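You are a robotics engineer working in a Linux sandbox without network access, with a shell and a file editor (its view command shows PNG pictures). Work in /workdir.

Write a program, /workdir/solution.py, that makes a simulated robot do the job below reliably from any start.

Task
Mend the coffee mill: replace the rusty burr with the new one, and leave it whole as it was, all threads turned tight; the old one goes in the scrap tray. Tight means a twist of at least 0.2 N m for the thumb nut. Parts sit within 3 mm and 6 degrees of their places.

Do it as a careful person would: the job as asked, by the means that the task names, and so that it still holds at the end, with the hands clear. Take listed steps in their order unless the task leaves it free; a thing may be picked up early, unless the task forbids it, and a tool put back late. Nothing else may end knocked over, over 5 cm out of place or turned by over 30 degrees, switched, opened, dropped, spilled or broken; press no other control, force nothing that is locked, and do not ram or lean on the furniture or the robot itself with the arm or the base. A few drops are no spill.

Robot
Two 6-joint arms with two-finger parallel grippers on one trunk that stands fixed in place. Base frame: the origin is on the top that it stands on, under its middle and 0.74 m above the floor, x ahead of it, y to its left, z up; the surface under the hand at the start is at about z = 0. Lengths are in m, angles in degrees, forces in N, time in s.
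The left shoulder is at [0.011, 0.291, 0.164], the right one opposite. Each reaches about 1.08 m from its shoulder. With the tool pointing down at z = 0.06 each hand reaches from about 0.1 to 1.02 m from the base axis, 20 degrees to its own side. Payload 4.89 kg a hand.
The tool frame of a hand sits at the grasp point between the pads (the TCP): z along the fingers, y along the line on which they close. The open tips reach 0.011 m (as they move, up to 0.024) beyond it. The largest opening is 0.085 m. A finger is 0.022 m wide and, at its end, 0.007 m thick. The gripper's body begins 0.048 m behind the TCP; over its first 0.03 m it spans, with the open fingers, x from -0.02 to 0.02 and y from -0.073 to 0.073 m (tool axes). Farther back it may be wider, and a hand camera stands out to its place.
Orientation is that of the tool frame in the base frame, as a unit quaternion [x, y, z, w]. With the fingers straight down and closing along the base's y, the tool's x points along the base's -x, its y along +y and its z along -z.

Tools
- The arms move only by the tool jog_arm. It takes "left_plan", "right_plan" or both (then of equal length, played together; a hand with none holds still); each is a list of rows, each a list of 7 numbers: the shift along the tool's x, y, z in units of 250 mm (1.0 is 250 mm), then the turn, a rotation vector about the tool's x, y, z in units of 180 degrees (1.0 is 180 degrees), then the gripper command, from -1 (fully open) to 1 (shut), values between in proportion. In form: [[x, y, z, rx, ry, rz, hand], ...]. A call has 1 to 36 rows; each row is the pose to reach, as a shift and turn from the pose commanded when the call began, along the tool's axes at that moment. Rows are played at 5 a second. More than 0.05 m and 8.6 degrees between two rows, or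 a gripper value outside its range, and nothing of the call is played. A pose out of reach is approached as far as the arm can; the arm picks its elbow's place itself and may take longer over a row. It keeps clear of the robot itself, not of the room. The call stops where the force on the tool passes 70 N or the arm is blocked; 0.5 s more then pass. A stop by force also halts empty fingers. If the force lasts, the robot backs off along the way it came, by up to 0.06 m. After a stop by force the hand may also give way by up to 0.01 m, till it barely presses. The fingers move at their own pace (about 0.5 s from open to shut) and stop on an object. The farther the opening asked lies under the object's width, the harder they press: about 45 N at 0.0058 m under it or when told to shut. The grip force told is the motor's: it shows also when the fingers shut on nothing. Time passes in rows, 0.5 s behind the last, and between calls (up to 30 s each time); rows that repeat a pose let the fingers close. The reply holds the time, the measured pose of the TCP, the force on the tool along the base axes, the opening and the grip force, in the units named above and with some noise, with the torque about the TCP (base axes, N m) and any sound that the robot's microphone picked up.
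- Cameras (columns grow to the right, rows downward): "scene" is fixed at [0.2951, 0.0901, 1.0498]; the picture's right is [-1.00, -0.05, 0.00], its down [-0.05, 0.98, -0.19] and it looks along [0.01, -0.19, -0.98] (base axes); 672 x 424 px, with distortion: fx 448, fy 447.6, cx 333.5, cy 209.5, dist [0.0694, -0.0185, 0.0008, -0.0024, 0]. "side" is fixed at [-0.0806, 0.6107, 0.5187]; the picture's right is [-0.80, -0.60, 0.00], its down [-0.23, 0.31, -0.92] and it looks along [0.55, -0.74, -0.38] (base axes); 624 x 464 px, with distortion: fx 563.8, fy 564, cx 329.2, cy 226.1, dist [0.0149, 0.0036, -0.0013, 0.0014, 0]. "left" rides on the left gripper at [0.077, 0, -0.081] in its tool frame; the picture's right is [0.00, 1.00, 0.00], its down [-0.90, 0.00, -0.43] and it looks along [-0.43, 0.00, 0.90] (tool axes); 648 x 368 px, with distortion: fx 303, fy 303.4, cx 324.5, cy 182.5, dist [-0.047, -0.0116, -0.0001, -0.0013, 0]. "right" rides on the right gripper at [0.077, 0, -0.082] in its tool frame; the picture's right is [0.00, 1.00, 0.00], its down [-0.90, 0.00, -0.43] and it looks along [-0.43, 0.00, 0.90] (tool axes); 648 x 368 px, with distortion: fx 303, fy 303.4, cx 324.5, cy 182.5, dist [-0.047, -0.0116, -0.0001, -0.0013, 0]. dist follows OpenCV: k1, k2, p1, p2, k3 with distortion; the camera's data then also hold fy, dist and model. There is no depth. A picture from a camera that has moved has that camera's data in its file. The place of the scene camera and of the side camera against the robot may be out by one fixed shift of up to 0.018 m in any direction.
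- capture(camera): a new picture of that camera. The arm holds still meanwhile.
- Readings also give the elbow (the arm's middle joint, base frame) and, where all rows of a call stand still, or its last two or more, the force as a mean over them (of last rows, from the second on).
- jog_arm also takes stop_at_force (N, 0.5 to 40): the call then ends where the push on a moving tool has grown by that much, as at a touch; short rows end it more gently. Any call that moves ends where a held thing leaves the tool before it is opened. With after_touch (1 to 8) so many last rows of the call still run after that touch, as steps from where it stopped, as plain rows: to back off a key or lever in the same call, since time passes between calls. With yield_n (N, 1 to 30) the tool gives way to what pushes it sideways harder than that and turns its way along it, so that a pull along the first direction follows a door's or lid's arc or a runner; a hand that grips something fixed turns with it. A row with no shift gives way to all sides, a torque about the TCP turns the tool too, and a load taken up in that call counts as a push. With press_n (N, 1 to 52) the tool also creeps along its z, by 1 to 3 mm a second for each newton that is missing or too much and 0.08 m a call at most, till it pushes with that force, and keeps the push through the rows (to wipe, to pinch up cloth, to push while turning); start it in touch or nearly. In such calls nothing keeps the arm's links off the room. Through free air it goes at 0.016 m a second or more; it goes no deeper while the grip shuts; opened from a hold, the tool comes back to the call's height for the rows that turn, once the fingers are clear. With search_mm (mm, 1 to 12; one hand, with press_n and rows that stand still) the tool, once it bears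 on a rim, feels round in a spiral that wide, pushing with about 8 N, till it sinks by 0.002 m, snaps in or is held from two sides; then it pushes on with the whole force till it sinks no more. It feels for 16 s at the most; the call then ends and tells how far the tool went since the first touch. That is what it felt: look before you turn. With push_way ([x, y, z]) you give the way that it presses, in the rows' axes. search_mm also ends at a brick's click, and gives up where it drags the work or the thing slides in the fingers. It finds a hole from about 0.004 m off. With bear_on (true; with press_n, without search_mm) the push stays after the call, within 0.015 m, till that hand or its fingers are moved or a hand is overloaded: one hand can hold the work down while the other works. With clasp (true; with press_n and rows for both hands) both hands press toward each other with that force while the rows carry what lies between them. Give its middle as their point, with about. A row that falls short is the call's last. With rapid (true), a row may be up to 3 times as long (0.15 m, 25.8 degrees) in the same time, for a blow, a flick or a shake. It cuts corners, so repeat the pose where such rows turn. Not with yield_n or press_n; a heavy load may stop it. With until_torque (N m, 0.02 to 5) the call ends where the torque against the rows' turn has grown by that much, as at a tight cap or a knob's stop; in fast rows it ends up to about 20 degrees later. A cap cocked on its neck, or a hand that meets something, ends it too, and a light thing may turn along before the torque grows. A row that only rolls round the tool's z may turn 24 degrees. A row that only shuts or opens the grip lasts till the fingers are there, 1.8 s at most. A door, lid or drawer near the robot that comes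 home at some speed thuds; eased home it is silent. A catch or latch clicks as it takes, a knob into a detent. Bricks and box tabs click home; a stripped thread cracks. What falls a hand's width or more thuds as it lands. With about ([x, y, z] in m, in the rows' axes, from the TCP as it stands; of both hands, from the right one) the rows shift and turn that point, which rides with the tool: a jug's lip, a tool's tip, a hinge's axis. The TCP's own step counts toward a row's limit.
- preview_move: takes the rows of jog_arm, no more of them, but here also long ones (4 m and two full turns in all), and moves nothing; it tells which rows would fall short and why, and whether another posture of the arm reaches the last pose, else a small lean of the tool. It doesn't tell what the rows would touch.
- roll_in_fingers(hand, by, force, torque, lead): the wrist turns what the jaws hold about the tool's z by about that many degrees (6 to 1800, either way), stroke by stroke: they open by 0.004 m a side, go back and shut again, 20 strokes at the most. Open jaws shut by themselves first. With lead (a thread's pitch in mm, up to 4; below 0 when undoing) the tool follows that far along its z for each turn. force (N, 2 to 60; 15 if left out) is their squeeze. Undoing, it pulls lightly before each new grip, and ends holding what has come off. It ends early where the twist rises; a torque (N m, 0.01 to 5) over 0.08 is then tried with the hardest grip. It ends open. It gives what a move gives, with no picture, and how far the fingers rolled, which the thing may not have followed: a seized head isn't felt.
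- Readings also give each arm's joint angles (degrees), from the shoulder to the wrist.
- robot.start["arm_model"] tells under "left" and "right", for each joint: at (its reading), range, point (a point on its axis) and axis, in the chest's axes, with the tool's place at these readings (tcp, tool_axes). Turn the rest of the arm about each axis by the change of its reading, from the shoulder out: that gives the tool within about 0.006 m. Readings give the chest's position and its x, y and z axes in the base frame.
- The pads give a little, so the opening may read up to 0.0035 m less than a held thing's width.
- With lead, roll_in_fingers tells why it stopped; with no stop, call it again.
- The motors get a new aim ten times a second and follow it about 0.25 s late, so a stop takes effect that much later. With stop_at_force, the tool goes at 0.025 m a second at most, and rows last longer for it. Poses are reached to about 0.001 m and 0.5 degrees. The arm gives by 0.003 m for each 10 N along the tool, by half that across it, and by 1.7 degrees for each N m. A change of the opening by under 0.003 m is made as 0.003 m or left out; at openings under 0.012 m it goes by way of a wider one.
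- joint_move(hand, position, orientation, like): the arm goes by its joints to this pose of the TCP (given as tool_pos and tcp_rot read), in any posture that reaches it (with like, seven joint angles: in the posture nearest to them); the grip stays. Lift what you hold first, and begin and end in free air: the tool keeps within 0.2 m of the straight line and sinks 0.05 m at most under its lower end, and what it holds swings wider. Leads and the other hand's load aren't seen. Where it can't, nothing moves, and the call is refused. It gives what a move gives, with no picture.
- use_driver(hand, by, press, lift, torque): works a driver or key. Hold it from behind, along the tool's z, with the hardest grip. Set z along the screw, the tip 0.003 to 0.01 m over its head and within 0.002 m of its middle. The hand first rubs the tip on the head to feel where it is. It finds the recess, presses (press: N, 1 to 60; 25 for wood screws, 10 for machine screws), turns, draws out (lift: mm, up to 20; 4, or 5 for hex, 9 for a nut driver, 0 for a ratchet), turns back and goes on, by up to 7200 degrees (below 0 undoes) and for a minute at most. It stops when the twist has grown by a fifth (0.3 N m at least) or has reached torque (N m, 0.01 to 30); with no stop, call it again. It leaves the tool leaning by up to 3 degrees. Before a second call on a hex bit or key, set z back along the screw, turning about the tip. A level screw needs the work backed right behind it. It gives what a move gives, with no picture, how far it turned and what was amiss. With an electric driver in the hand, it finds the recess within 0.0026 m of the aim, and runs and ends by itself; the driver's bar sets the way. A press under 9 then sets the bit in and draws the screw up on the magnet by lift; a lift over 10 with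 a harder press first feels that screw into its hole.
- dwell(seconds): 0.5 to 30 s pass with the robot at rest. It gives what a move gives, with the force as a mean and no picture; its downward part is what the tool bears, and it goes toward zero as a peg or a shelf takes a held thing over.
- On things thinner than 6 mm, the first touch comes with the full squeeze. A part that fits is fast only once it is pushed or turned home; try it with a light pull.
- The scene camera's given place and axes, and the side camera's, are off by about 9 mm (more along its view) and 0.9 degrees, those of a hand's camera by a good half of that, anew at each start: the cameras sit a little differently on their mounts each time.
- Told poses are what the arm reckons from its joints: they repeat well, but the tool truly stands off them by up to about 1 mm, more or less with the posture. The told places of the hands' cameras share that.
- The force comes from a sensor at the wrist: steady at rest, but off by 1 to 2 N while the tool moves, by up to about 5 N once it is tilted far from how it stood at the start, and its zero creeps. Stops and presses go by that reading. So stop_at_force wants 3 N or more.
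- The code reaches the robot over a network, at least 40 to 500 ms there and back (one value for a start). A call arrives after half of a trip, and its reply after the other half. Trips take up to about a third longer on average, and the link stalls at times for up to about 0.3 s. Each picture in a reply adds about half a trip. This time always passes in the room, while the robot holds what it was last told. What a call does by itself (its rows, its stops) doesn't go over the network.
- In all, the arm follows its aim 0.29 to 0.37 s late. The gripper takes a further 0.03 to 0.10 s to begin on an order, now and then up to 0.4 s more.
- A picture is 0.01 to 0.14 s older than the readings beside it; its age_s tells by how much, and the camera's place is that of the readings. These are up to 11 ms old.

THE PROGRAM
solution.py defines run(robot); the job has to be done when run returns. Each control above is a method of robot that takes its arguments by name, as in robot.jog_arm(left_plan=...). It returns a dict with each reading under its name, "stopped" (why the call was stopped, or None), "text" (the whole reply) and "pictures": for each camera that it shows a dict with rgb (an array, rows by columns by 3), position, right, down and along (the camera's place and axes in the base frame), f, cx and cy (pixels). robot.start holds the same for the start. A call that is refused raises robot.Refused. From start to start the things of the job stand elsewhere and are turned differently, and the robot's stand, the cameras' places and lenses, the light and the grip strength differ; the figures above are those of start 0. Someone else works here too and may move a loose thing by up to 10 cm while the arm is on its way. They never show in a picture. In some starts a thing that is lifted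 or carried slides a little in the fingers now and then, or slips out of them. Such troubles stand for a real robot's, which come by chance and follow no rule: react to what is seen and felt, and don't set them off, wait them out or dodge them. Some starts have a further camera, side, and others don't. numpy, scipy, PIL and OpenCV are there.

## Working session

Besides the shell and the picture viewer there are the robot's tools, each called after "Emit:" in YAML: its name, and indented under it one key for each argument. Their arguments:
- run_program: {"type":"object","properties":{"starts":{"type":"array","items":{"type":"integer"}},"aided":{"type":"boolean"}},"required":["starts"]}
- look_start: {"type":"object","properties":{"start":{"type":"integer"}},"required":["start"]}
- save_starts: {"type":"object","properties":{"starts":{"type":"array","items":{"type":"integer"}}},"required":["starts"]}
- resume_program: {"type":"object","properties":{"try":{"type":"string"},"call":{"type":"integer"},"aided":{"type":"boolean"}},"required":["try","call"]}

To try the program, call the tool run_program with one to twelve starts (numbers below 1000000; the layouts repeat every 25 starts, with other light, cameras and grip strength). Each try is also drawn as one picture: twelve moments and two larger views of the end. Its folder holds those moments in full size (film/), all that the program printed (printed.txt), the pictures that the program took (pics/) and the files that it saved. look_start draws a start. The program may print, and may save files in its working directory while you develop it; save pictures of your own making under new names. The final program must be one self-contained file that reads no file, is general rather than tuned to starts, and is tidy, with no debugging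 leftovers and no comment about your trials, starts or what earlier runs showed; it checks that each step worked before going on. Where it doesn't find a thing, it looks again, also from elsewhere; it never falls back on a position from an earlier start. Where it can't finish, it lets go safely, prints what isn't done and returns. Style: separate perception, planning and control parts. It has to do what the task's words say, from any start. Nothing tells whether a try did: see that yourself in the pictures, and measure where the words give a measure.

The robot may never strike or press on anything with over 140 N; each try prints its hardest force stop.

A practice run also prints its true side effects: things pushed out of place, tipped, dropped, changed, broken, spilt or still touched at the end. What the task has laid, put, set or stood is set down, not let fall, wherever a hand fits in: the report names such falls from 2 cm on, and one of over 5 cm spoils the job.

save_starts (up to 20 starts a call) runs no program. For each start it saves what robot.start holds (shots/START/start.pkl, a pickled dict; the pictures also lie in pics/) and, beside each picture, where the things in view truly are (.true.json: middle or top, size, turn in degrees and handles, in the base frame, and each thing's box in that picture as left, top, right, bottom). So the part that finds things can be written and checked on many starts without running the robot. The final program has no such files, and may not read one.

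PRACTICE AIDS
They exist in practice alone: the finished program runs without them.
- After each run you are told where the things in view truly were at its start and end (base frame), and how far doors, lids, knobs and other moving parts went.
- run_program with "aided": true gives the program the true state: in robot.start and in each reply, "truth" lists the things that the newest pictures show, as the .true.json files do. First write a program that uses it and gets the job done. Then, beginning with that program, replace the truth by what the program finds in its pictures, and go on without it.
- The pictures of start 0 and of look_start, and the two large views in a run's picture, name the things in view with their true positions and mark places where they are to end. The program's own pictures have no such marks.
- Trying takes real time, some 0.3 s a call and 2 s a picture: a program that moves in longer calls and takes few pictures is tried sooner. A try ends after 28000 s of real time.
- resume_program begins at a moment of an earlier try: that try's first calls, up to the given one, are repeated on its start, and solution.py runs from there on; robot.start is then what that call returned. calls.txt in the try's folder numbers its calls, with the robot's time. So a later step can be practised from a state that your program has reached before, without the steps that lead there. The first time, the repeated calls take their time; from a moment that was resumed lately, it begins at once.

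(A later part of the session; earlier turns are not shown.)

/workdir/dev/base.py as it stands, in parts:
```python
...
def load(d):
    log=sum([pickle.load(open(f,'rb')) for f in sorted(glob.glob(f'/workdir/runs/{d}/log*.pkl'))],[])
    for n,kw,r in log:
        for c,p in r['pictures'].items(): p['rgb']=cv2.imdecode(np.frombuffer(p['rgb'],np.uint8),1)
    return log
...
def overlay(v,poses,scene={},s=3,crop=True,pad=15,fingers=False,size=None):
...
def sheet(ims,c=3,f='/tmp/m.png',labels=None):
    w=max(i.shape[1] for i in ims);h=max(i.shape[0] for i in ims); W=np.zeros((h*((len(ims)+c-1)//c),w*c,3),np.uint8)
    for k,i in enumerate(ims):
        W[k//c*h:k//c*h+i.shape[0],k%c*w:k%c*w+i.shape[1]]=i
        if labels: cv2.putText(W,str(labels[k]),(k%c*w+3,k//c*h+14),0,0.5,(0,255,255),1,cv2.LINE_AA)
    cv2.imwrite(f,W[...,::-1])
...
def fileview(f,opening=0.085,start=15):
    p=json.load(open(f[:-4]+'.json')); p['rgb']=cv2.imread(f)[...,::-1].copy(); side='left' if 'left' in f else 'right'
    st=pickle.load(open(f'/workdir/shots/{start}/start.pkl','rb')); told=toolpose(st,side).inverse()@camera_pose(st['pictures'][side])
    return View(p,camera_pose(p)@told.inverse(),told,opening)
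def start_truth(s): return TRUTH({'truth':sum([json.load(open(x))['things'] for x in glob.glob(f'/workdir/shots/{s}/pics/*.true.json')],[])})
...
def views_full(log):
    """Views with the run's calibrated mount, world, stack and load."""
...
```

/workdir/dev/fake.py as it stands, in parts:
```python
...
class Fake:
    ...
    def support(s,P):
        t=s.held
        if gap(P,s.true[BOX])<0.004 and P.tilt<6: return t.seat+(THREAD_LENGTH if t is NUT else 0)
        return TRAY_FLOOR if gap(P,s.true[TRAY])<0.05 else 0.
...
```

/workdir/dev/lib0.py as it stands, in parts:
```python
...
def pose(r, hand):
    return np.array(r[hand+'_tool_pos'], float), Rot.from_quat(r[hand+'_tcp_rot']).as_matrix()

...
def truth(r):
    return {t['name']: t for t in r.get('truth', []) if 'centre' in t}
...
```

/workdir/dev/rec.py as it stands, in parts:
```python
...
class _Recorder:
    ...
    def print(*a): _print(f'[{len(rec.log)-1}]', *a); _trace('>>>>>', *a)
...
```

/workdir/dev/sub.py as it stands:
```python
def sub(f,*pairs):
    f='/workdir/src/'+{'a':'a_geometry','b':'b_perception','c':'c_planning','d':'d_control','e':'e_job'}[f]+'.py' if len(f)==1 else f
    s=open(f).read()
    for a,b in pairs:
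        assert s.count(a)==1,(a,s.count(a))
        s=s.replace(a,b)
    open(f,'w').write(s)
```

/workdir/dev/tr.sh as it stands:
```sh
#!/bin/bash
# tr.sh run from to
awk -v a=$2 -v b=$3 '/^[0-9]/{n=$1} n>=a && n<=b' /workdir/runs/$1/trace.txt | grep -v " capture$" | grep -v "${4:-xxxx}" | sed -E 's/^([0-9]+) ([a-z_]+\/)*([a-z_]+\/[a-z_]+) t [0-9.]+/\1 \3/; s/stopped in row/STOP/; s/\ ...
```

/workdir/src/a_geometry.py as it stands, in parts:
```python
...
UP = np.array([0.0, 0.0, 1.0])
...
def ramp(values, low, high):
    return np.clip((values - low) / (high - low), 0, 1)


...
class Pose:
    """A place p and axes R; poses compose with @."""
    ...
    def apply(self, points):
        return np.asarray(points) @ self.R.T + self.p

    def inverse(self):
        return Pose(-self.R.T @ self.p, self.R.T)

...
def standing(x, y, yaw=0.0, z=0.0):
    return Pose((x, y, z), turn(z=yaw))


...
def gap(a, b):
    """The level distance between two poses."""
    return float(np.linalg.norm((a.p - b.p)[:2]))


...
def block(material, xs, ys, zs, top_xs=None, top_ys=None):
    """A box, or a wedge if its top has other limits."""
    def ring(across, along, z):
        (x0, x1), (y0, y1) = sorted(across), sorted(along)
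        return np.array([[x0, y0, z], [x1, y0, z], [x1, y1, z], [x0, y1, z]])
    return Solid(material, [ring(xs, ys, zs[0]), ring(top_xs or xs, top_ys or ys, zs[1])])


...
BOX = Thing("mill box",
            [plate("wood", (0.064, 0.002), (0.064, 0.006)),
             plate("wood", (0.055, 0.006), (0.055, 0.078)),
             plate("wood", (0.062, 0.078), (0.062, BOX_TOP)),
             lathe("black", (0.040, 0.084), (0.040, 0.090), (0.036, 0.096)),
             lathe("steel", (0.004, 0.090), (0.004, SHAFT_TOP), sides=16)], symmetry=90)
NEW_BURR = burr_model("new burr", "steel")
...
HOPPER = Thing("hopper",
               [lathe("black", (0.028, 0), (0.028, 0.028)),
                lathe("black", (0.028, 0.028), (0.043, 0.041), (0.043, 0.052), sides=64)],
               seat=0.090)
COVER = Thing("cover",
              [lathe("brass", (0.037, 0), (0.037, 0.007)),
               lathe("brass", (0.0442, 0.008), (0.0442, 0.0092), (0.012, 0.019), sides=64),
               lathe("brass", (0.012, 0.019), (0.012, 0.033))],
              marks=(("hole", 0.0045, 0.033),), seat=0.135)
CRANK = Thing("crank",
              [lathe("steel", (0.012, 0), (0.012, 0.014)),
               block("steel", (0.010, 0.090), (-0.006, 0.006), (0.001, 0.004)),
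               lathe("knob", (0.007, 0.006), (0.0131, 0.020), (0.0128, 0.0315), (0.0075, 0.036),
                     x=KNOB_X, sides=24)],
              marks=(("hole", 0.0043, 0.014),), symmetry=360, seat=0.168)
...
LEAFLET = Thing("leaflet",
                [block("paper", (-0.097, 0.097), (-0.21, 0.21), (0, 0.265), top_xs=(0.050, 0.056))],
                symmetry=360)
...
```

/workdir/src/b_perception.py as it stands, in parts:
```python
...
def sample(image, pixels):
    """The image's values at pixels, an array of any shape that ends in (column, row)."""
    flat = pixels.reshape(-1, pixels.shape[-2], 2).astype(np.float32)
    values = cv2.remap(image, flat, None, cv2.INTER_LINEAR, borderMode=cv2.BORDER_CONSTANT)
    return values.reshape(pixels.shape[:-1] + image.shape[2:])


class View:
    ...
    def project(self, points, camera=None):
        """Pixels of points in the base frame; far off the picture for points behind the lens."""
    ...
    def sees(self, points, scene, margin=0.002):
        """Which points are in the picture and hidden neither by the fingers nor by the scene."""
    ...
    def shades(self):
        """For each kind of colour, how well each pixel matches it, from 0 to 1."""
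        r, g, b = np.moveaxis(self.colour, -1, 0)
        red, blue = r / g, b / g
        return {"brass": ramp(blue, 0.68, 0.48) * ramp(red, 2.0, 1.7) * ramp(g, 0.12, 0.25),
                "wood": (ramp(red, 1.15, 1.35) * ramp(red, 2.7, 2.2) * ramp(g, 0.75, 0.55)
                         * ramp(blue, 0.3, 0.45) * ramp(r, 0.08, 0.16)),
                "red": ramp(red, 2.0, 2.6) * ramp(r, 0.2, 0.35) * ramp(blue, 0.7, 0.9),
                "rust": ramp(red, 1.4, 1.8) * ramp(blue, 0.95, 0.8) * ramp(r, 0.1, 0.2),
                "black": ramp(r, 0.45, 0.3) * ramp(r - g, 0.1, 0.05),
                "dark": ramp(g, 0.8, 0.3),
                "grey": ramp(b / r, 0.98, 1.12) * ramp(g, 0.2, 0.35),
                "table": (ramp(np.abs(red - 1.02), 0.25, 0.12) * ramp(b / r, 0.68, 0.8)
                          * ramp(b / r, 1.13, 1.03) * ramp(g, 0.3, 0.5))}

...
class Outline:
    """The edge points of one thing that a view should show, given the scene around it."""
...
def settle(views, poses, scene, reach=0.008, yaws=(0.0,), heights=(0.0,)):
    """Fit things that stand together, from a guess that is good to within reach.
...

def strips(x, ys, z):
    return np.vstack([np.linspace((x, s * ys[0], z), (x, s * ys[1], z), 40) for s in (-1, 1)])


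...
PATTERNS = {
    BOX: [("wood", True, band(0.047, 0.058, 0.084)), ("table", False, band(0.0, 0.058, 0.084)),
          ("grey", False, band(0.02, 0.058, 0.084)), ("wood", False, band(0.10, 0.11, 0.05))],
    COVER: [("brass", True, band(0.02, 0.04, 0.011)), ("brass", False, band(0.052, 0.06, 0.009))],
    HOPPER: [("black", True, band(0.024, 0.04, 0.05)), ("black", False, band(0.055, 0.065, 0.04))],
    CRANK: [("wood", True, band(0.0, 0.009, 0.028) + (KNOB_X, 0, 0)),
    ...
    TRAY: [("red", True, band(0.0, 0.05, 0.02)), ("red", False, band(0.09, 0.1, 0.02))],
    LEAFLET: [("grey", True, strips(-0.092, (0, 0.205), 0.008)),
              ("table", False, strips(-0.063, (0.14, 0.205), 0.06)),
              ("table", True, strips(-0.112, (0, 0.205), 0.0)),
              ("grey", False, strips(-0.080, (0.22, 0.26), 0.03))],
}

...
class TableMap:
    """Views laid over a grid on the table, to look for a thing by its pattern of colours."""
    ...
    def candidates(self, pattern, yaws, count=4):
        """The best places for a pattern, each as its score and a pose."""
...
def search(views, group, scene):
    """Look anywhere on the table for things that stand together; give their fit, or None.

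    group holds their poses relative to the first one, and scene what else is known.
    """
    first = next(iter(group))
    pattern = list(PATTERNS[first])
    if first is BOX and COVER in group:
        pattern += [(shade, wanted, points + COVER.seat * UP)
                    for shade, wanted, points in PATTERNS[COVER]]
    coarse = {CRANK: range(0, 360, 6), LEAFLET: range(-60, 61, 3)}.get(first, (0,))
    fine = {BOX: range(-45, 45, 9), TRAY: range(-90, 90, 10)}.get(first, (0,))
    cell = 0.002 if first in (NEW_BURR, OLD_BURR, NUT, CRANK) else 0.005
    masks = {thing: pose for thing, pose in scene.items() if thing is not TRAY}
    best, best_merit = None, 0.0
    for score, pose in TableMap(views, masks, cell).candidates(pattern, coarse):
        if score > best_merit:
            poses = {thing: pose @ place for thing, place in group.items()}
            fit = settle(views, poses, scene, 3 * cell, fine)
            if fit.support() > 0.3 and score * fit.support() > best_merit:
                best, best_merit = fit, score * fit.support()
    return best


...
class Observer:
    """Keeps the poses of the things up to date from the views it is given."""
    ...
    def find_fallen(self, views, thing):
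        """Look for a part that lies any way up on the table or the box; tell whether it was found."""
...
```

```bash
cd /workdir && grep -h "find leaflet" runs/015_start24/trace.txt | head -8 | cut -c1-150; dev/tr.sh 015_start24 66 72 "find" ; for d in runs/01[45]*; do echo -n "$d "; grep -m1 "find leaflet" $d/trace.txt | cut -c20-130; done; dev/tr.sh 015_start7 127 140
```

```text
      find leaflet True u0.77 [0.5377, -0.2394, 0.0] y10.2 t0.0 ERR [17.7, -87.4, -0.5] y0.2 truetilt 0 1.3s
66 lift_off_shaft/slide l [0.273, -0.1469, 0.2405] F [-0.1, -0.6, -1.1] Tz -0.01 w 0.0241 g 37.5
67 lift_off_shaft/slide l [0.2727, -0.1466, 0.2581] F [0.1, -0.2, -2.0] Tz 0.0 w 0.0241 g 37.7
68 carry_over/go_to_best l [0.439, 0.0605, 0.1044] F [-0.9, -0.4, 0.5] Tz 0.02 w 0.0241 g 38.1
  load cover u1.00 slip [-0.1, -0.5, -0.4] [-0.0, -0.2, 0.0] [0.439, 0.0615, 0.0605] y0.0 t0.4 ERR [-0.0, -0.5, -0.0] y-0.0 truetilt 0
70 lower_to/slide l [0.44, 0.0599, 0.0736] F [-1.3, 0.0, 0.1] Tz 0.02 w 0.0241 g 38.3
71 lower_to/slide l [0.4399, 0.0593, 0.0439] F [0.3, -0.2, 0.8] Tz 0.02 w 0.0241 g 37.6 STOP 9 
72 let_go/set_opening l [0.4399, 0.0593, 0.0439] F [0.5, -0.1, 0.5] Tz 0.04 w 0.044 g 0.1
runs/014_start0 True u0.82 [0.6145, -0.2496, 0.0] y-7.5 t0.0 ERR [3.5, 0.4, -0.5] y-0.5 truetilt 0 1.1s
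runs/014_start3 True u0.81 [0.4304, -0.1105, 0.0] y17.5 t0.0 ERR [1.4, -0.5, -0.5] y0.5 truetilt 0 1.1s
runs/014_start5 True u0.82 [0.6643, -0.0693, 0.0] y4.2 t0.0 ERR [3.3, -1.3, -0.5] y0.2 truetilt 0 1.0s
runs/015_start11 True u0.82 [0.4842, -0.1817, 0.0] y9.1 t0.0 ERR [4.2, -1.7, -0.5] y0.1 truetilt 0 1.1s
runs/015_start13 True u0.78 [0.4609, -0.2562, 0.0] y-4.6 t0.0 ERR [2.9, -2.2, -0.5] y-0.6 truetilt 0 1.2s
runs/015_start18 True u0.83 [0.5521, -0.1966, 0.0] y-5.1 t0.0 ERR [2.1, -0.6, -0.5] y-0.1 truetilt 0 1.0s
runs/015_start19 True u0.81 [0.5408, -0.0072, 0.0] y5.7 t0.0 ERR [3.8, -1.2, -0.5] y-0.3 truetilt 0 1.0s
runs/015_start20 True u0.81 [0.5149, -0.1047, 0.0] y1.4 t0.0 ERR [3.9, -3.7, -0.5] y-0.6 truetilt 0 1.1s
runs/015_start21 True u0.83 [0.6415, -0.0042, 0.0] y11.4 t0.0 ERR [5.5, -1.2, -0.5] y0.4 truetilt 0 1.0s
runs/015_start22 True u0.82 [0.5542, -0.1938, 0.0] y-0.5 t0.0 ERR [5.2, 1.2, -0.5] y-0.5 truetilt 0 1.2s
runs/015_start23 True u0.81 [0.6635, -0.1815, 0.0] y-2.4 t0.0 1.2s
runs/015_start24 True u0.77 [0.5377, -0.2394, 0.0] y10.2 t0.0 ERR [17.7, -87.4, -0.5] y0.2 truetilt 0 1.3s
runs/015_start4 True u0.78 [0.5519, -0.2496, 0.0] y-2.4 t0.0 ERR [2.9, 1.4, -0.5] y-0.4 truetilt 0 1.3s
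runs/015_start7 True u0.84 [0.5895, -0.0825, 0.0] y-3.7 t0.0 ERR [1.5, -2.5, -0.5] y0.3 truetilt 0 1.0s
runs/015_start8 True u0.81 [0.5246, -0.1465, 0.0] y17.3 t0.0 ERR [4.6, -0.5, -0.5] y0.3 truetilt 0 1.2s
127 carry_over/go_to_best l [0.3501, -0.0377, 0.2784] F [-0.1, -1.0, -2.6] Tz -0.07 w 0.0032 g 32.6
  find thumb nut True u0.97 [0.2263, 0.0637, -0.0] y-140.0 t0.0 ERR [-3.7, 2.7, -0.0] y0.0 truetilt 0
  find mill box True u0.79 [0.3326, 0.2202, -0.0] y-0.2 t0.0 ERR [-30.4, 297.2, -0.0] y1.8 truetilt 0
>>>>> Trying again: the mill box has moved.
129 carry_over/go_to_best l [0.3199, 0.2508, 0.3299] F [0.1, -1.4, 0.0] Tz -0.12 w 0.0 g 27.2 heard: thud STOP 10 (left hand): the held thing left the tool; the commanded
>>>>> Trying again: the hopper slipped from the fingers.
130 take_stock/set_opening l [0.32, 0.2509, 0.3299] F [0.2, -1.4, 0.0] Tz -0.12 w 0.0148 g 0.0
131 look_round/go_to_best l [0.2901, 0.2411, 0.2599] F [-0.2, -0.2, 0.2] Tz 0.0 w 0.0852 g 0.2
  find thumb nut True u0.62 [0.2282, 0.0606, -0.0] y-140.0 t0.0 ERR [-1.8, -0.4, -0.0] y-0.0 truetilt 0
  find cover True u0.91 [0.3184, 0.0908, -0.0] y0.0 t0.0 ERR [-2.6, -0.2, -0.5] y0.0 truetilt 0
133 look_round/go_to_best l [0.3604, 0.2589, 0.2598] F [-0.5, -0.9, 0.5] Tz -0.01 w 0.0852 g 0.1
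  find thumb nut True u0.63 [0.2287, 0.0608, -0.0] y-140.0 t0.0 ERR [-1.3, -0.2, -0.0] y-0.0 truetilt 0
135 look_round/go_to_best l [0.3266, 0.1898, 0.2599] F [-0.2, 0.2, -0.2] Tz 0.0 w 0.0852 g 0.1
136 look_round/go_to_best l [0.319, 0.1747, 0.2598] F [0.0, 0.1, 0.1] Tz 0.0 w 0.0852 g 0.1
  find crank True u0.89 [0.4091, 0.1492, 0.0] y-90.6 t0.0 ERR [-0.9, 0.2, -0.5] y-0.6 truetilt 0
  find cover True u0.84 [0.3195, 0.0903, -0.0] y0.0 t0.0 ERR [-1.5, -0.7, -0.5] y0.0 truetilt 0
  find mill box False u0.32 [0.3326, 0.2202, -0.0] y-0.2 t0.0 ERR [-30.4, 297.2, -0.0] y1.8 truetilt 0
  onshaft hopper False u0.00
138 look_round/go_to_best l [0.3183, 0.152, 0.2205] F [-0.5, -0.3, 0.2] Tz 0.01 w 0.0852 g 0.0
  find mill box False u0.13 [0.3326, 0.2202, -0.0] y-0.2 t0.0 ERR [-30.4, 297.2, -0.0] y1.8 truetilt 0
  find crank True u0.90 [0.4095, 0.1492, 0.0] y-90.6 t0.0 ERR [-0.5, 0.2, -0.5] y-0.6 truetilt 0
  find cover True u0.83 [0.3198, 0.0907, -0.0] y0.0 t0.0 ERR [-1.2, -0.3, -0.5] y0.0 truetilt 0
140 look_round/go_to_best l [0.2776, 0.2371, 0.2202] F [-0.5, -0.7, 0.1] Tz 0.01 w 0.0852 g 0.2
```

```bash
cd /workdir && cat > /tmp/t.py <<'E'
exec(open('/workdir/dev/base.py').read())
V=views_full(load('015_start24')); ks=sorted(V)[1:7]; W=V[sorted(V)[7]].world
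ims=[overlay(V[k],{LEAFLET:W[LEAFLET]},{t:W[t] for t in (BOX,COVER,HOPPER)},s=0.8,crop=False) for k in ks]
V=views_full(load('015_start7')); v=V[128]
ims.append(overlay(v,{BOX:v.world[BOX]},v.load,s=0.8,crop=False))
o=Outline(v,BOX,{**v.world,**v.load}); print(len(o.points))
for k in (132,134): ims.append(overlay(V[k],{},s=0.8,crop=False))
sheet(ims,3,labels=ks+[128,132,134])
E
python3 /tmp/t.py
```

```text
28
```

View /tmp/m.png

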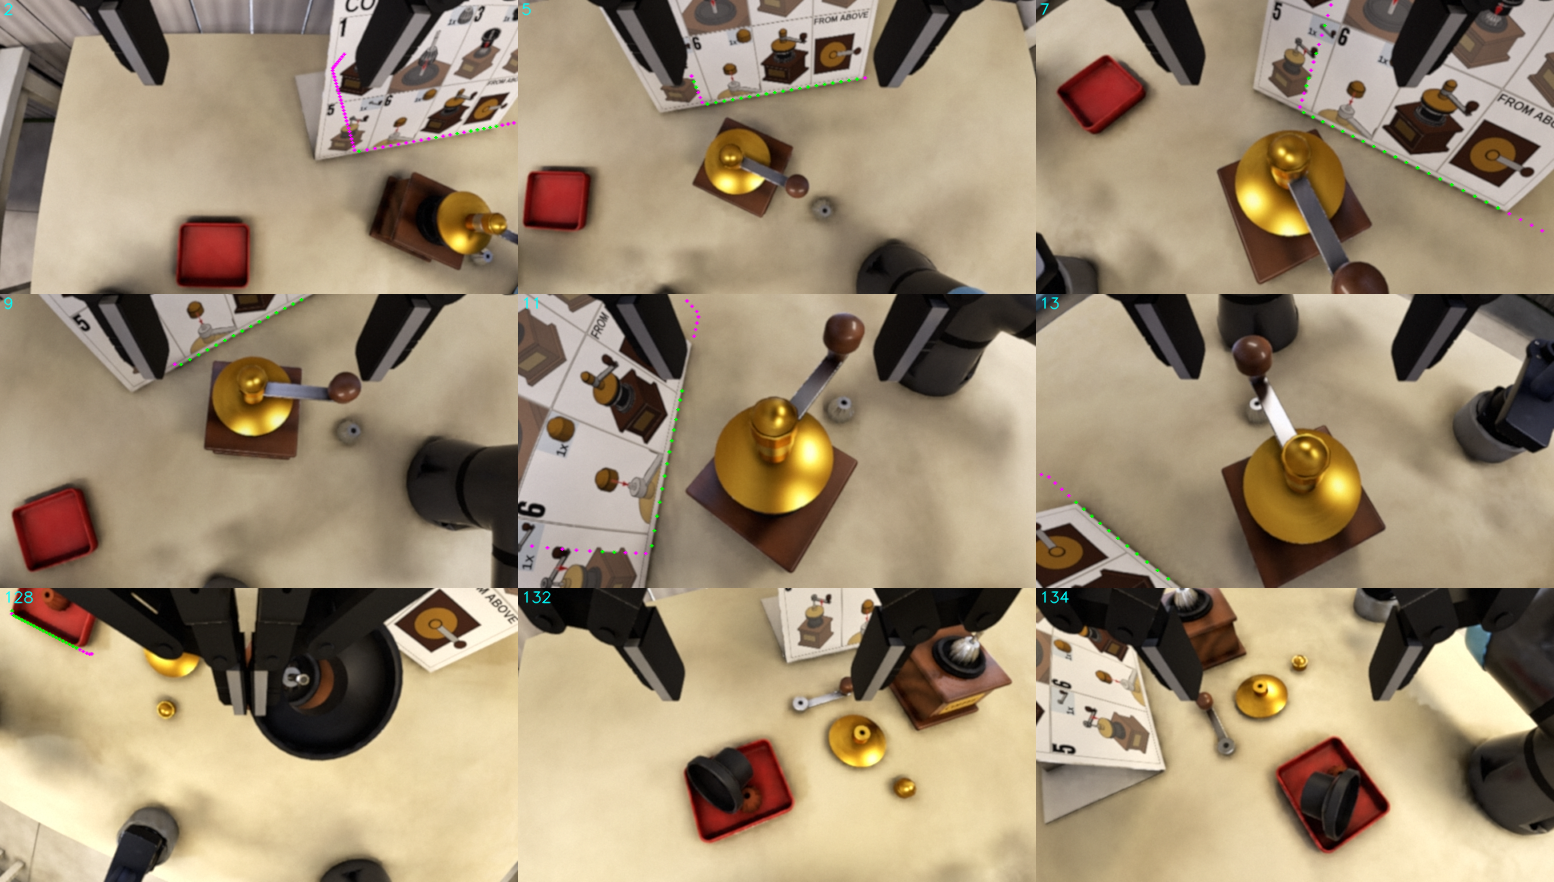

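```bash
cd /workdir && cat > /tmp/t.py <<'E'
exec(open('/workdir/dev/base.py').read())
ims=[];lab=[]
for d in ('015_start24','015_start21','015_start8'):
    V=views_full(load(d)); ks=sorted(V)[1:7]; W=V[sorted(V)[7]].world; T=V[ks[-1]].truth[LEAFLET]; sc={t:W[t] for t in (BOX,COVER,HOPPER)}
    f=settle([V[k] for k in ks],{LEAFLET:standing(*T.p[:2],T.yaw)},sc); print(f.support(),f.expected)
    for k in ks[:2]: ims.append(overlay(V[k],f.poses,sc,s=0.8,crop=False))
    sh=V[ks[1]].shades(); ims.append(cv2.resize((np.dstack([sh['grey'],sh['table'],sh['dark']])*255).astype(np.uint8),None,fx=0.8,fy=0.8)[::-1,::-1])
sheet(ims,3)
E
python3 /tmp/t.py
```

```text
0.5833972482365158 {Thing(name='leaflet', solids=[<__main__.Solid object at 0x7f9e14d80520>], marks=(), symmetry=360, seat=0.0, corners=array([[-0.097, -0.21 ,  0.   ],
       [ 0.097, -0.21 ,  0.   ],
       [ 0.097,  0.21 ,  0.   ],
       [-0.097,  0.21 ,  0.   ],
       [ 0.05 , -0.21 ,  0.265],
       [ 0.056, -0.21 ,  0.265],
       [ 0.056,  0.21 ,  0.265],
       [ 0.05 ,  0.21 ,  0.265]])): 211}
0.8209876543209876 {Thing(name='leaflet', solids=[<__main__.Solid object at 0x7f9e14d80520>], marks=(), symmetry=360, seat=0.0, corners=array([[-0.097, -0.21 ,  0.   ],
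       [ 0.097, -0.21 ,  0.   ],
       [ 0.097,  0.21 ,  0.   ],
       [-0.097,  0.21 ,  0.   ],
       [ 0.05 , -0.21 ,  0.265],
       [ 0.056, -0.21 ,  0.265],
       [ 0.056,  0.21 ,  0.265],
       [ 0.05 ,  0.21 ,  0.265]])): 162}
0.7129351106409282 {Thing(name='leaflet', solids=[<__main__.Solid object at 0x7f9e14d80520>], marks=(), symmetry=360, seat=0.0, corners=array([[-0.097, -0.21 ,  0.   ],
       [ 0.097, -0.21 ,  0.   ],
       [ 0.097,  0.21 ,  0.   ],
       [-0.097,  0.21 ,  0.   ],
       [ 0.05 , -0.21 ,  0.265],
       [ 0.056, -0.21 ,  0.265],
       [ 0.056,  0.21 ,  0.265],
       [ 0.05 ,  0.21 ,  0.265]])): 195}
```

View /tmp/m.png

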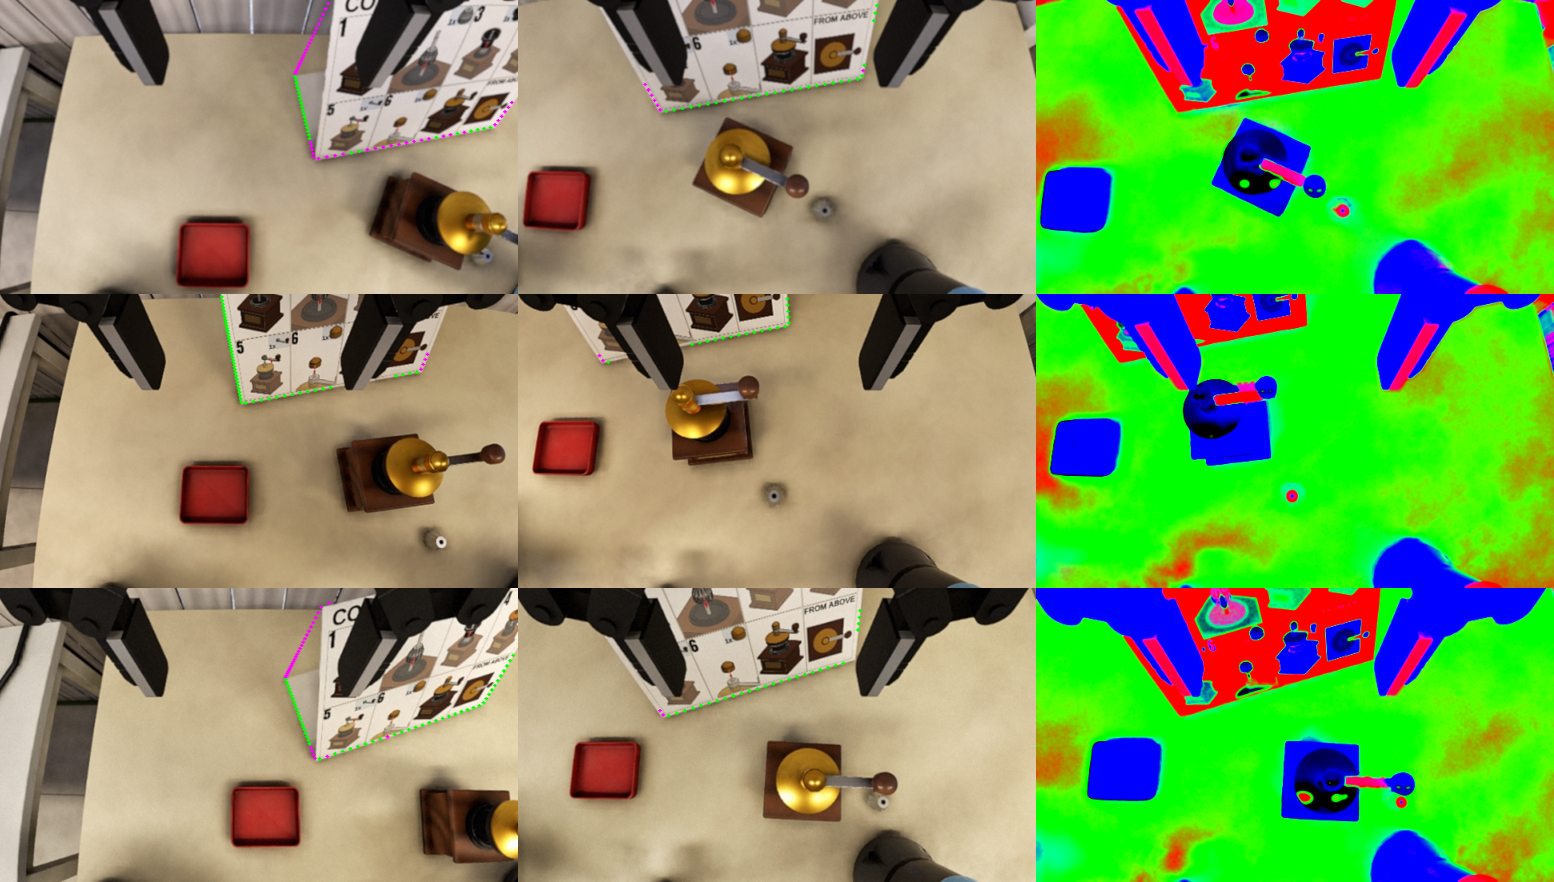

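```bash
cd /workdir && python3 - <<'E'
exec(open('dev/sub.py').read())
sub('a',("""[block("paper", (-0.097, 0.097), (-0.21, 0.21), (0, 0.265), top_xs=(0.050, 0.056))],""",
"""[block("paper", (-0.096, -0.090), (-0.21, 0.21), (0, 0.265), top_xs=(0.050, 0.056)),
                 block("paper", (-0.080, 0.097), (-0.21, 0.21), (0, 0.003))],"""))
sub('b',("""def strips(x, ys, z):
    return np.vstack([np.linspace((x, s * ys[0], z), (x, s * ys[1], z), 40) for s in (-1, 1)])
""","""def strip(x, ys, z):
    return np.linspace((x, ys[0], z), (x, ys[1], z), 80)
"""),
("""    LEAFLET: [("grey", True, strips(-0.092, (0, 0.205), 0.008)),
              ("table", False, strips(-0.063, (0.14, 0.205), 0.06)),
              ("table", True, strips(-0.112, (0, 0.205), 0.0)),
              ("grey", False, strips(-0.080, (0.22, 0.26), 0.03))],
""","""    LEAFLET: [("grey", True, strip(-0.092, (-0.205, 0.205), 0.008)),
              ("table", True, strip(-0.112, (-0.205, 0.205), 0.0)),
              ("table", False, strip(-0.080, (0.16, 0.205), 0.03)),
              ("table", False, strip(-0.080, (-0.16, -0.205), 0.03)),
              ("grey", False, strip(-0.080, (0.22, 0.26), 0.03)),
              ("grey", False, strip(-0.080, (-0.22, -0.26), 0.03))],
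"""))
E
cat > dev/p3.py <<'E'
exec(open('/workdir/dev/base.py').read())
def firstviews(d):
    log=pickle.load(open(f'/workdir/runs/{d}/log00.pkl','rb'))
    for n,kw,r in log:
        for c,p in r['pictures'].items(): p['rgb']=cv2.imdecode(np.frombuffer(p['rgb'],np.uint8),1)
    return views_full(log)
for d in sorted(os.listdir('runs')):
    if not any(d.startswith(a) for a in sys.argv[1:]): continue
    V=firstviews(d); ks=sorted(V)[1:7]; W=V[sorted(V)[7]].world; sc={t:W[t] for t in (BOX,COVER,HOPPER,CRANK)}; vs=[V[k] for k in ks]
    T=start_truth(int(d.split('start')[1])%25)[LEAFLET]
    c=TableMap(vs,sc,0.005).candidates(PATTERNS[LEAFLET],range(-60,61,3)); f=search(vs,{LEAFLET:Pose()},sc)
    print(d,[(round(s,2),round(gap(p,T)*1000)) for s,p in c],f and (round(f.support(),2),np.round((T.inverse()@f.poses[LEAFLET]).p*1000),round(f.poses[LEAFLET].yaw-T.yaw,1)))
E
python3 dev/p3.py 014 015 012_start1 012_start6 | sed 's/np.float64//g'
```

```text
012_start1 [((0.39), 7), ((0.18), 282), ((0.17), 165), ((0.17), 638)] ((0.83), array([ 2.,  0., -0.]), -0.6)
012_start11 [((0.49), 5), ((0.34), 93), ((0.23), 637), ((0.2), 210)] ((0.67), array([ 2., -2., -0.]), 0.4)
012_start13 [((0.41), 8), ((0.21), 410), ((0.17), 136), ((0.17), 551)] ((0.75), array([ 2., -2., -0.]), -0.8)
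012_start16 [((0.65), 6), ((0.23), 171), ((0.21), 223), ((0.17), 568)] ((0.91), array([ 1., -1., -0.]), 0.2)
012_start17 [((0.34), 5), ((0.27), 74), ((0.27), 288), ((0.24), 649)] ((0.53), array([  0., -89.,  -0.]), -0.2)
012_start6 [((0.41), 6), ((0.23), 74), ((0.21), 491), ((0.2), 103)] ((0.73), array([ 3., -4., -0.]), 0.2)
014_start0 [((0.43), 5), ((0.22), 660), ((0.15), 522), ((0.15), 541)] ((0.8), array([ 2.,  1., -0.]), -0.5)
014_start3 [((0.39), 6), ((0.19), 99), ((0.17), 304), ((0.16), 181)] ((0.67), array([ 1., -1., -0.]), 0.5)
014_start5 [((0.61), 3), ((0.18), 577), ((0.17), 538), ((0.16), 459)] ((0.78), array([ 2., -1., -0.]), 0.2)
015_start11 [((0.5), 5), ((0.27), 89), ((0.23), 637), ((0.2), 210)] ((0.67), array([ 3., -2., -0.]), 0.3)
015_start13 [((0.38), 8), ((0.21), 426), ((0.18), 592), ((0.17), 535)] ((0.69), array([ 2., -2., -0.]), -0.5)
015_start18 [((0.59), 5), ((0.19), 267), ((0.14), 491), ((0.14), 182)] ((0.63), array([ 2., -0., -1.]), 0.6)
015_start19 [((0.42), 2), ((0.27), 498), ((0.23), 148), ((0.22), 512)] ((0.72), array([ 3., -1., -0.]), -0.3)
015_start20 [((0.62), 6), ((0.21), 251), ((0.21), 496), ((0.19), 488)] ((0.69), array([ 3., -3., -0.]), -0.6)
015_start21 [((0.56), 4), ((0.25), 545), ((0.22), 493), ((0.2), 173)] ((0.79), array([ 4., -2., -0.]), 0.4)
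015_start22 [((0.56), 11), ((0.33), 80), ((0.24), 672), ((0.18), 584)] ((0.78), array([ 4.,  0., -0.]), -0.5)
015_start23 [((0.59), 5), ((0.24), 664), ((0.2), 594), ((0.2), 663)] ((0.76), array([ 5., -2., -0.]), 0.6)
015_start24 [((0.46), 9), ((0.2), 471), ((0.2), 621), ((0.19), 167)] ((0.67), array([ 1., -3., -0.]), 0.3)
015_start4 [((0.38), 16), ((0.2), 507), ((0.17), 654), ((0.16), 164)] ((0.68), array([ 2.,  1., -0.]), -0.4)
015_start7 [((0.71), 3), ((0.26), 281), ((0.21), 209), ((0.19), 586)] ((0.81), array([ 1., -2., -0.]), 0.3)
015_start8 [((0.44), 1), ((0.18), 192), ((0.18), 119), ((0.16), 464)] ((0.83), array([ 3., -2., -0.]), 0.4)
```

```bash
cd /workdir && python3 - <<'E'
exec(open('dev/sub.py').read())
sub('b',("""    LEAFLET: [("grey", True, strip(-0.092, (-0.205, 0.205), 0.008)),
              ("table", True, strip(-0.112, (-0.205, 0.205), 0.0)),
              ("table", False, strip(-0.080, (0.16, 0.205), 0.03)),
              ("table", False, strip(-0.080, (-0.16, -0.205), 0.03)),
              ("grey", False, strip(-0.080, (0.22, 0.26), 0.03)),
              ("grey", False, strip(-0.080, (-0.22, -0.26), 0.03))],
""","""    LEAFLET: [("paper", True, strip(-0.090, (-0.205, 0.205), 0.011)),
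              ("paper", False, strip(-0.112, (-0.205, 0.205), 0.0)),
              ("table", False, strip(-0.086, (0.16, 0.20), 0.018)),
              ("table", False, strip(-0.086, (-0.16, -0.20), 0.018)),
              ("paper", False, strip(-0.092, (0.225, 0.26), 0.007)),
              ("paper", False, strip(-0.092, (-0.225, -0.26), 0.007))],
"""),
("""                "table": (ramp(""","""                "paper": ramp(b / r, 1.08, 1.18) * ramp(g, 0.3, 0.5),
                "table": (ramp("""),
("LEAFLET: range(-60, 61, 3)","LEAFLET: range(-60, 61, 2)"))
sub('dev/p3.py',("61,3","61,2"))
E
python3 dev/p3.py 014 015 012_start1 012_start6 | sed 's/np.float64//g'; cat > /tmp/t.py <<'E'
exec(open('/workdir/dev/base.py').read())
for s in range(40):
    T=start_truth(s); out=[]
    for side in ('left','right'):
        v=fileview(f'shots/{s}/pics/000_{side}.png',start=s)
        pts=T[LEAFLET].apply(np.vstack([strip(-0.096+0.55*z,(-0.2,0.2),z) for z in (0.012,0.02,0.1)])); k=v.sees(pts,{t:T[t] for t in (BOX,COVER)})
        if k.sum()>20:
            c=sample(v.colour,v.project(pts[k])[None])[0]; out.append((round(float(np.percentile(c[:,2]/c[:,0],70)),2),round(float(np.percentile(c[:,1],70)),1)))
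    print(s,out,end=' ')
E
python3 /tmp/t.py
```

```text
012_start1 [((0.69), 10), ((0.27), 102), ((0.24), 100), ((0.23), 444)] ((0.82), array([ 2.,  0., -0.]), -0.5)
012_start11 [((0.52), 0), ((0.39), 523), ((0.31), 106), ((0.23), 233)] ((0.66), array([ 3., -2., -0.]), 0.3)
012_start13 [((0.72), 5), ((0.43), 430), ((0.33), 386), ((0.32), 192)] ((0.73), array([ 2., -2., -0.]), -0.8)
012_start16 [((0.82), 6), ((0.33), 87), ((0.32), 206), ((0.31), 378)] ((0.91), array([ 1., -1., -0.]), 0.2)
012_start17 [((0.42), 1), ((0.33), 101), ((0.32), 363), ((0.26), 480)] ((0.79), array([ 1., -2., -0.]), -0.2)
012_start6 [((0.56), 4), ((0.34), 87), ((0.27), 190), ((0.27), 174)] ((0.72), array([ 3., -4., -0.]), 0.2)
014_start0 [((0.74), 16), ((0.31), 411), ((0.31), 485), ((0.28), 94)] ((0.8), array([ 2.,  1., -0.]), -0.5)
014_start3 [((0.69), 6), ((0.33), 196), ((0.31), 400), ((0.3), 283)] ((0.67), array([ 1., -1., -0.]), 0.5)
014_start5 [((0.71), 2), ((0.26), 93), ((0.24), 288), ((0.2), 204)] ((0.78), array([ 2., -1., -0.]), 0.2)
015_start11 [((0.52), 0), ((0.42), 531), ((0.31), 106), ((0.22), 233)] ((0.67), array([ 3., -2., -0.]), 0.3)
015_start13 [((0.73), 5), ((0.43), 430), ((0.42), 66), ((0.33), 192)] ((0.68), array([ 2., -2., -0.]), -0.5)
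015_start18 [((0.79), 5), ((0.36), 404), ((0.27), 470), ((0.25), 132)] ((0.9), array([ 1., -0., -0.]), -0.1)
015_start19 [((0.76), 6), ((0.36), 109), ((0.32), 185), ((0.21), 590)] ((0.71), array([ 3., -1., -0.]), -0.3)
015_start20 [((0.75), 1), ((0.38), 68), ((0.32), 397), ((0.27), 210)] ((0.69), array([ 3., -4., -0.]), -0.6)
015_start21 [((0.8), 7), ((0.31), 123), ((0.31), 79), ((0.28), 190)] ((0.79), array([ 4., -2., -0.]), 0.4)
015_start22 [((0.86), 6), ((0.37), 307), ((0.33), 95), ((0.31), 465)] ((0.76), array([ 4.,  0., -0.]), -0.5)
015_start23 [((0.86), 5), ((0.37), 181), ((0.34), 86), ((0.26), 162)] ((0.76), array([ 4., -2., -0.]), 0.5)
015_start24 [((0.73), 5), ((0.35), 184), ((0.31), 322), ((0.27), 78)] ((0.67), array([ 1., -3., -0.]), 0.3)
015_start4 [((0.76), 7), ((0.63), 498), ((0.3), 346), ((0.27), 185)] ((0.69), array([ 2.,  1., -0.]), -0.4)
015_start7 [((0.83), 6), ((0.41), 265), ((0.34), 87), ((0.32), 122)] ((0.79), array([ 1., -2., -0.]), 0.3)
015_start8 [((0.63), 6), ((0.32), 191), ((0.31), 84), ((0.27), 179)] ((0.83), array([ 3., -2., -0.]), 0.4)
0 [(1.24, 1.3), (1.24, 1.4)] 1 [(1.21, 1.3), (1.22, 1.3)] 2 [(1.15, 1.2), (1.2, 1.2)] 3 [(1.21, 1.2), (1.2, 1.2)] 4 [(1.19, 1.3), (1.25, 1.3)] 5 [(1.2, 1.3), (1.22, 1.2)] 6 [(1.18, 1.1), (1.16, 1.2)] 7 [(1.21, 1.2), (1.23, 1.3)] 8 [(1.13, 1.2), (1.22, 1.2)] 9 [(1.23, 1.3), (1.27, 1.3)] 10 [(1.2, 1.2), (1.2, 1.2)] 11 [(1.14, 1.2), (1.17, 1.1)] 12 [(1.17, 1.1), (1.2, 1.2)] 13 [(1.19, 1.3)] 14 [(1.22, 1.2), (1.19, 1.1)] 15 [(1.22, 1.2), (1.18, 1.2)] 16 [(1.2, 1.3), (1.22, 1.2)] 17 [(1.09, 1.2), (1.15, 1.1)] 18 [(1.18, 1.2), (1.25, 1.2)] 19 [(1.15, 1.2), (1.15, 1.1)] 20 [(1.14, 1.2), (1.14, 1.0)] 21 [(1.23, 1.2), (1.25, 1.2)] 22 [(1.19, 1.2), (1.2, 1.3)] 23 [(1.23, 1.2), (1.24, 1.2)] 24 [(1.22, 1.2), (1.16, 1.3)]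 25 [(1.24, 1.4), (1.25, 1.3)] 26 [(1.25, 1.3), (1.21, 1.2)] 27 [(1.15, 1.3), (1.18, 1.2)] 28 [(1.12, 1.2), (1.21, 1.2)] 29 [(1.21, 1.3), (1.23, 1.2)] 30 [(1.17, 1.2), (1.22, 1.2)] 31 [(1.09, 1.3), (1.18, 1.1)] 32 [(1.18, 1.2), (1.22, 1.2)] 33 [(1.19, 1.1), (1.21, 1.2)] 34 [(1.25, 1.4), (1.3, 1.3)] 35 [(1.17, 1.1), (1.15, 1.2)] 36 [(1.26, 1.5), (1.19, 1.2)] 37 [(1.23, 1.3), (1.2, 1.2)] 38 [(1.2, 1.4), (1.17, 1.3)] 39 [(1.16, 1.1), (1.2, 1.2)] 
```

```bash
cd /workdir && python3 - <<'E'
exec(open('dev/sub.py').read())
sub('b',("ramp(b / r, 1.08, 1.18) * ramp(g, 0.3, 0.5)","ramp(b / r, 1.05, 1.15) * ramp(g, 0.7, 0.95)"))
sub('dev/p3.py',("for s,p in c]","for s,p in c[:2]]"))
E
python3 dev/p3.py 014 015 012_start1 012_start6 | sed 's/np.float64//g; s/array//; s/[()]//g'
```

```text
012_start1 [0.79, 10, 0.27, 102] 0.82, [ 2.,  0., -0.], -0.5
012_start11 [0.62, 10, 0.4, 534] 0.66, [ 3., -2., -0.], 0.3
012_start13 [0.76, 5, 0.39, 69] 0.73, [ 2., -2., -0.], -0.8
012_start16 [0.85, 6, 0.35, 68] 0.91, [ 1., -1., -0.], 0.2
012_start17 [0.54, 1, 0.32, 98] 0.79, [ 1., -2., -0.], -0.2
012_start6 [0.65, 1, 0.34, 80] 0.72, [ 3., -4., -0.], 0.2
014_start0 [0.77, 16, 0.42, 51] 0.8, [ 2.,  1., -0.], -0.5
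014_start3 [0.75, 6, 0.34, 185] 0.67, [ 1., -1., -0.], 0.5
014_start5 [0.8, 7, 0.26, 100] 0.79, [ 2., -2., -0.], 0.2
015_start11 [0.62, 10, 0.42, 523] 0.68, [ 3., -2., -0.], 0.3
015_start13 [0.77, 9, 0.4, 66] 0.68, [ 2., -2., -0.], -0.5
015_start18 [0.82, 5, 0.28, 111] 0.9, [ 1., -0., -0.], -0.1
015_start19 [0.76, 2, 0.39, 68] 0.71, [ 3., -2., -0.], -0.3
015_start20 [0.74, 1, 0.38, 68] 0.69, [ 3., -4., -0.], -0.6
015_start21 [0.83, 10, 0.32, 80] 0.79, [ 4., -2., -0.], 0.4
015_start22 [0.89, 6, 0.33, 80] 0.76, [ 4.,  0., -0.], -0.5
015_start23 [0.86, 5, 0.37, 181] 0.76, [ 4., -2., -0.], 0.5
015_start24 [0.75, 6, 0.35, 188] 0.67, [ 1., -3., -0.], 0.3
015_start4 [0.79, 7, 0.34, 78] 0.69, [ 2.,  1., -0.], -0.4
015_start7 [0.83, 6, 0.38, 87] 0.79, [ 1., -2., -0.], 0.3
015_start8 [0.7, 8, 0.35, 191] 0.84, [ 3., -2., -0.], 0.4
```

```bash
cd /workdir && python3 - <<'E'
exec(open('dev/sub.py').read())
sub('b',("""        if score > best_merit:
            poses""","""        shown = max(view.sees(pose.apply(pattern[0][2]), masks).mean() for view in views)
        if score > best_merit and shown > 0.35:
            poses"""))
E
cat > /tmp/t.py <<'E'
exec(open('/workdir/dev/base.py').read())
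ims=[]
for d,ks,th in (('015_start7',(132,134,137),HOPPER),('015_start7',(139,141,143),HOPPER),('012_start4',(112,114,116),NEW_BURR),('012_start7',(87,),HOPPER)):
    V=views_full(load(d)); ks=[k for k in sorted(V) if k>=ks[0]][:3]; vs=[V[k] for k in ks]; o=Observer(); o.world.update(vs[0].world); o.stack[:]=vs[0].stack
    T=vs[-1].truth
    for t in [BOX]+o.stack: o.world[t]=standing(*T[BOX].p[:2],T[BOX].yaw,t.seat*(t is not BOX))
    for v in vs: v.load={}
    ff=fit_fallen
    def fit_fallen(views,thing,scene,place,reach):
        t=time.time(); f=ff(views,thing,scene,place,reach); P=f.poses[thing]; print('   ',np.round(place.p,3),'u%.2f'%f.support(),np.round(P.apply(thing.corners.max(0)*UP/2),3),round(P.tilt),'%.1fs'%(time.time()-t)); globals()['last']=globals().get('last') or f; return f
    last=None; r=o.find_fallen(vs,th); fit_fallen=ff
    print(d,ks,r,np.round(T[th].p+th.corners.max(0)*UP/2,3),T[th].ttilt)
    for v in vs: ims.append(overlay(v,{th:o.world[th]} if r else last.poses,{BOX:o.world[BOX]},size=330,pad=25))
sheet(ims,6)
E
python3 /tmp/t.py
```

```text
    [0.326 0.299 0.   ] u0.56 [0.325 0.295 0.035] 72 6.4s
    [-0.07   0.266  0.   ] u0.24 [-0.067  0.267  0.046] 138 1.7s
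    [0.107 0.353 0.   ] u0.22 [0.082 0.371 0.043] 156 3.4s
015_start7 [132, 134, 137] False [0.326 0.294 0.039] 70
    [0.326 0.299 0.   ] u0.56 [0.325 0.295 0.037] 71 6.0s
    [0.158 0.41  0.   ] u0.38 [0.133 0.415 0.046] 97 2.2s
    [0.155 0.377 0.   ] u0.26 [0.124 0.368 0.051] 134 2.4s
015_start7 [139, 141, 143] False [0.326 0.294 0.039] 70
    [ 0.29  -0.184  0.   ] u0.69 [ 0.296 -0.184  0.026] 91 1.9s
012_start4 [112, 114, 116] True [ 0.294 -0.187  0.019] 90
    [0.374 0.308 0.   ] u0.75 [0.369 0.328 0.04 ] 159 2.2s
012_start7 [87, 89, 91] True [0.37  0.327 0.039] 160
```

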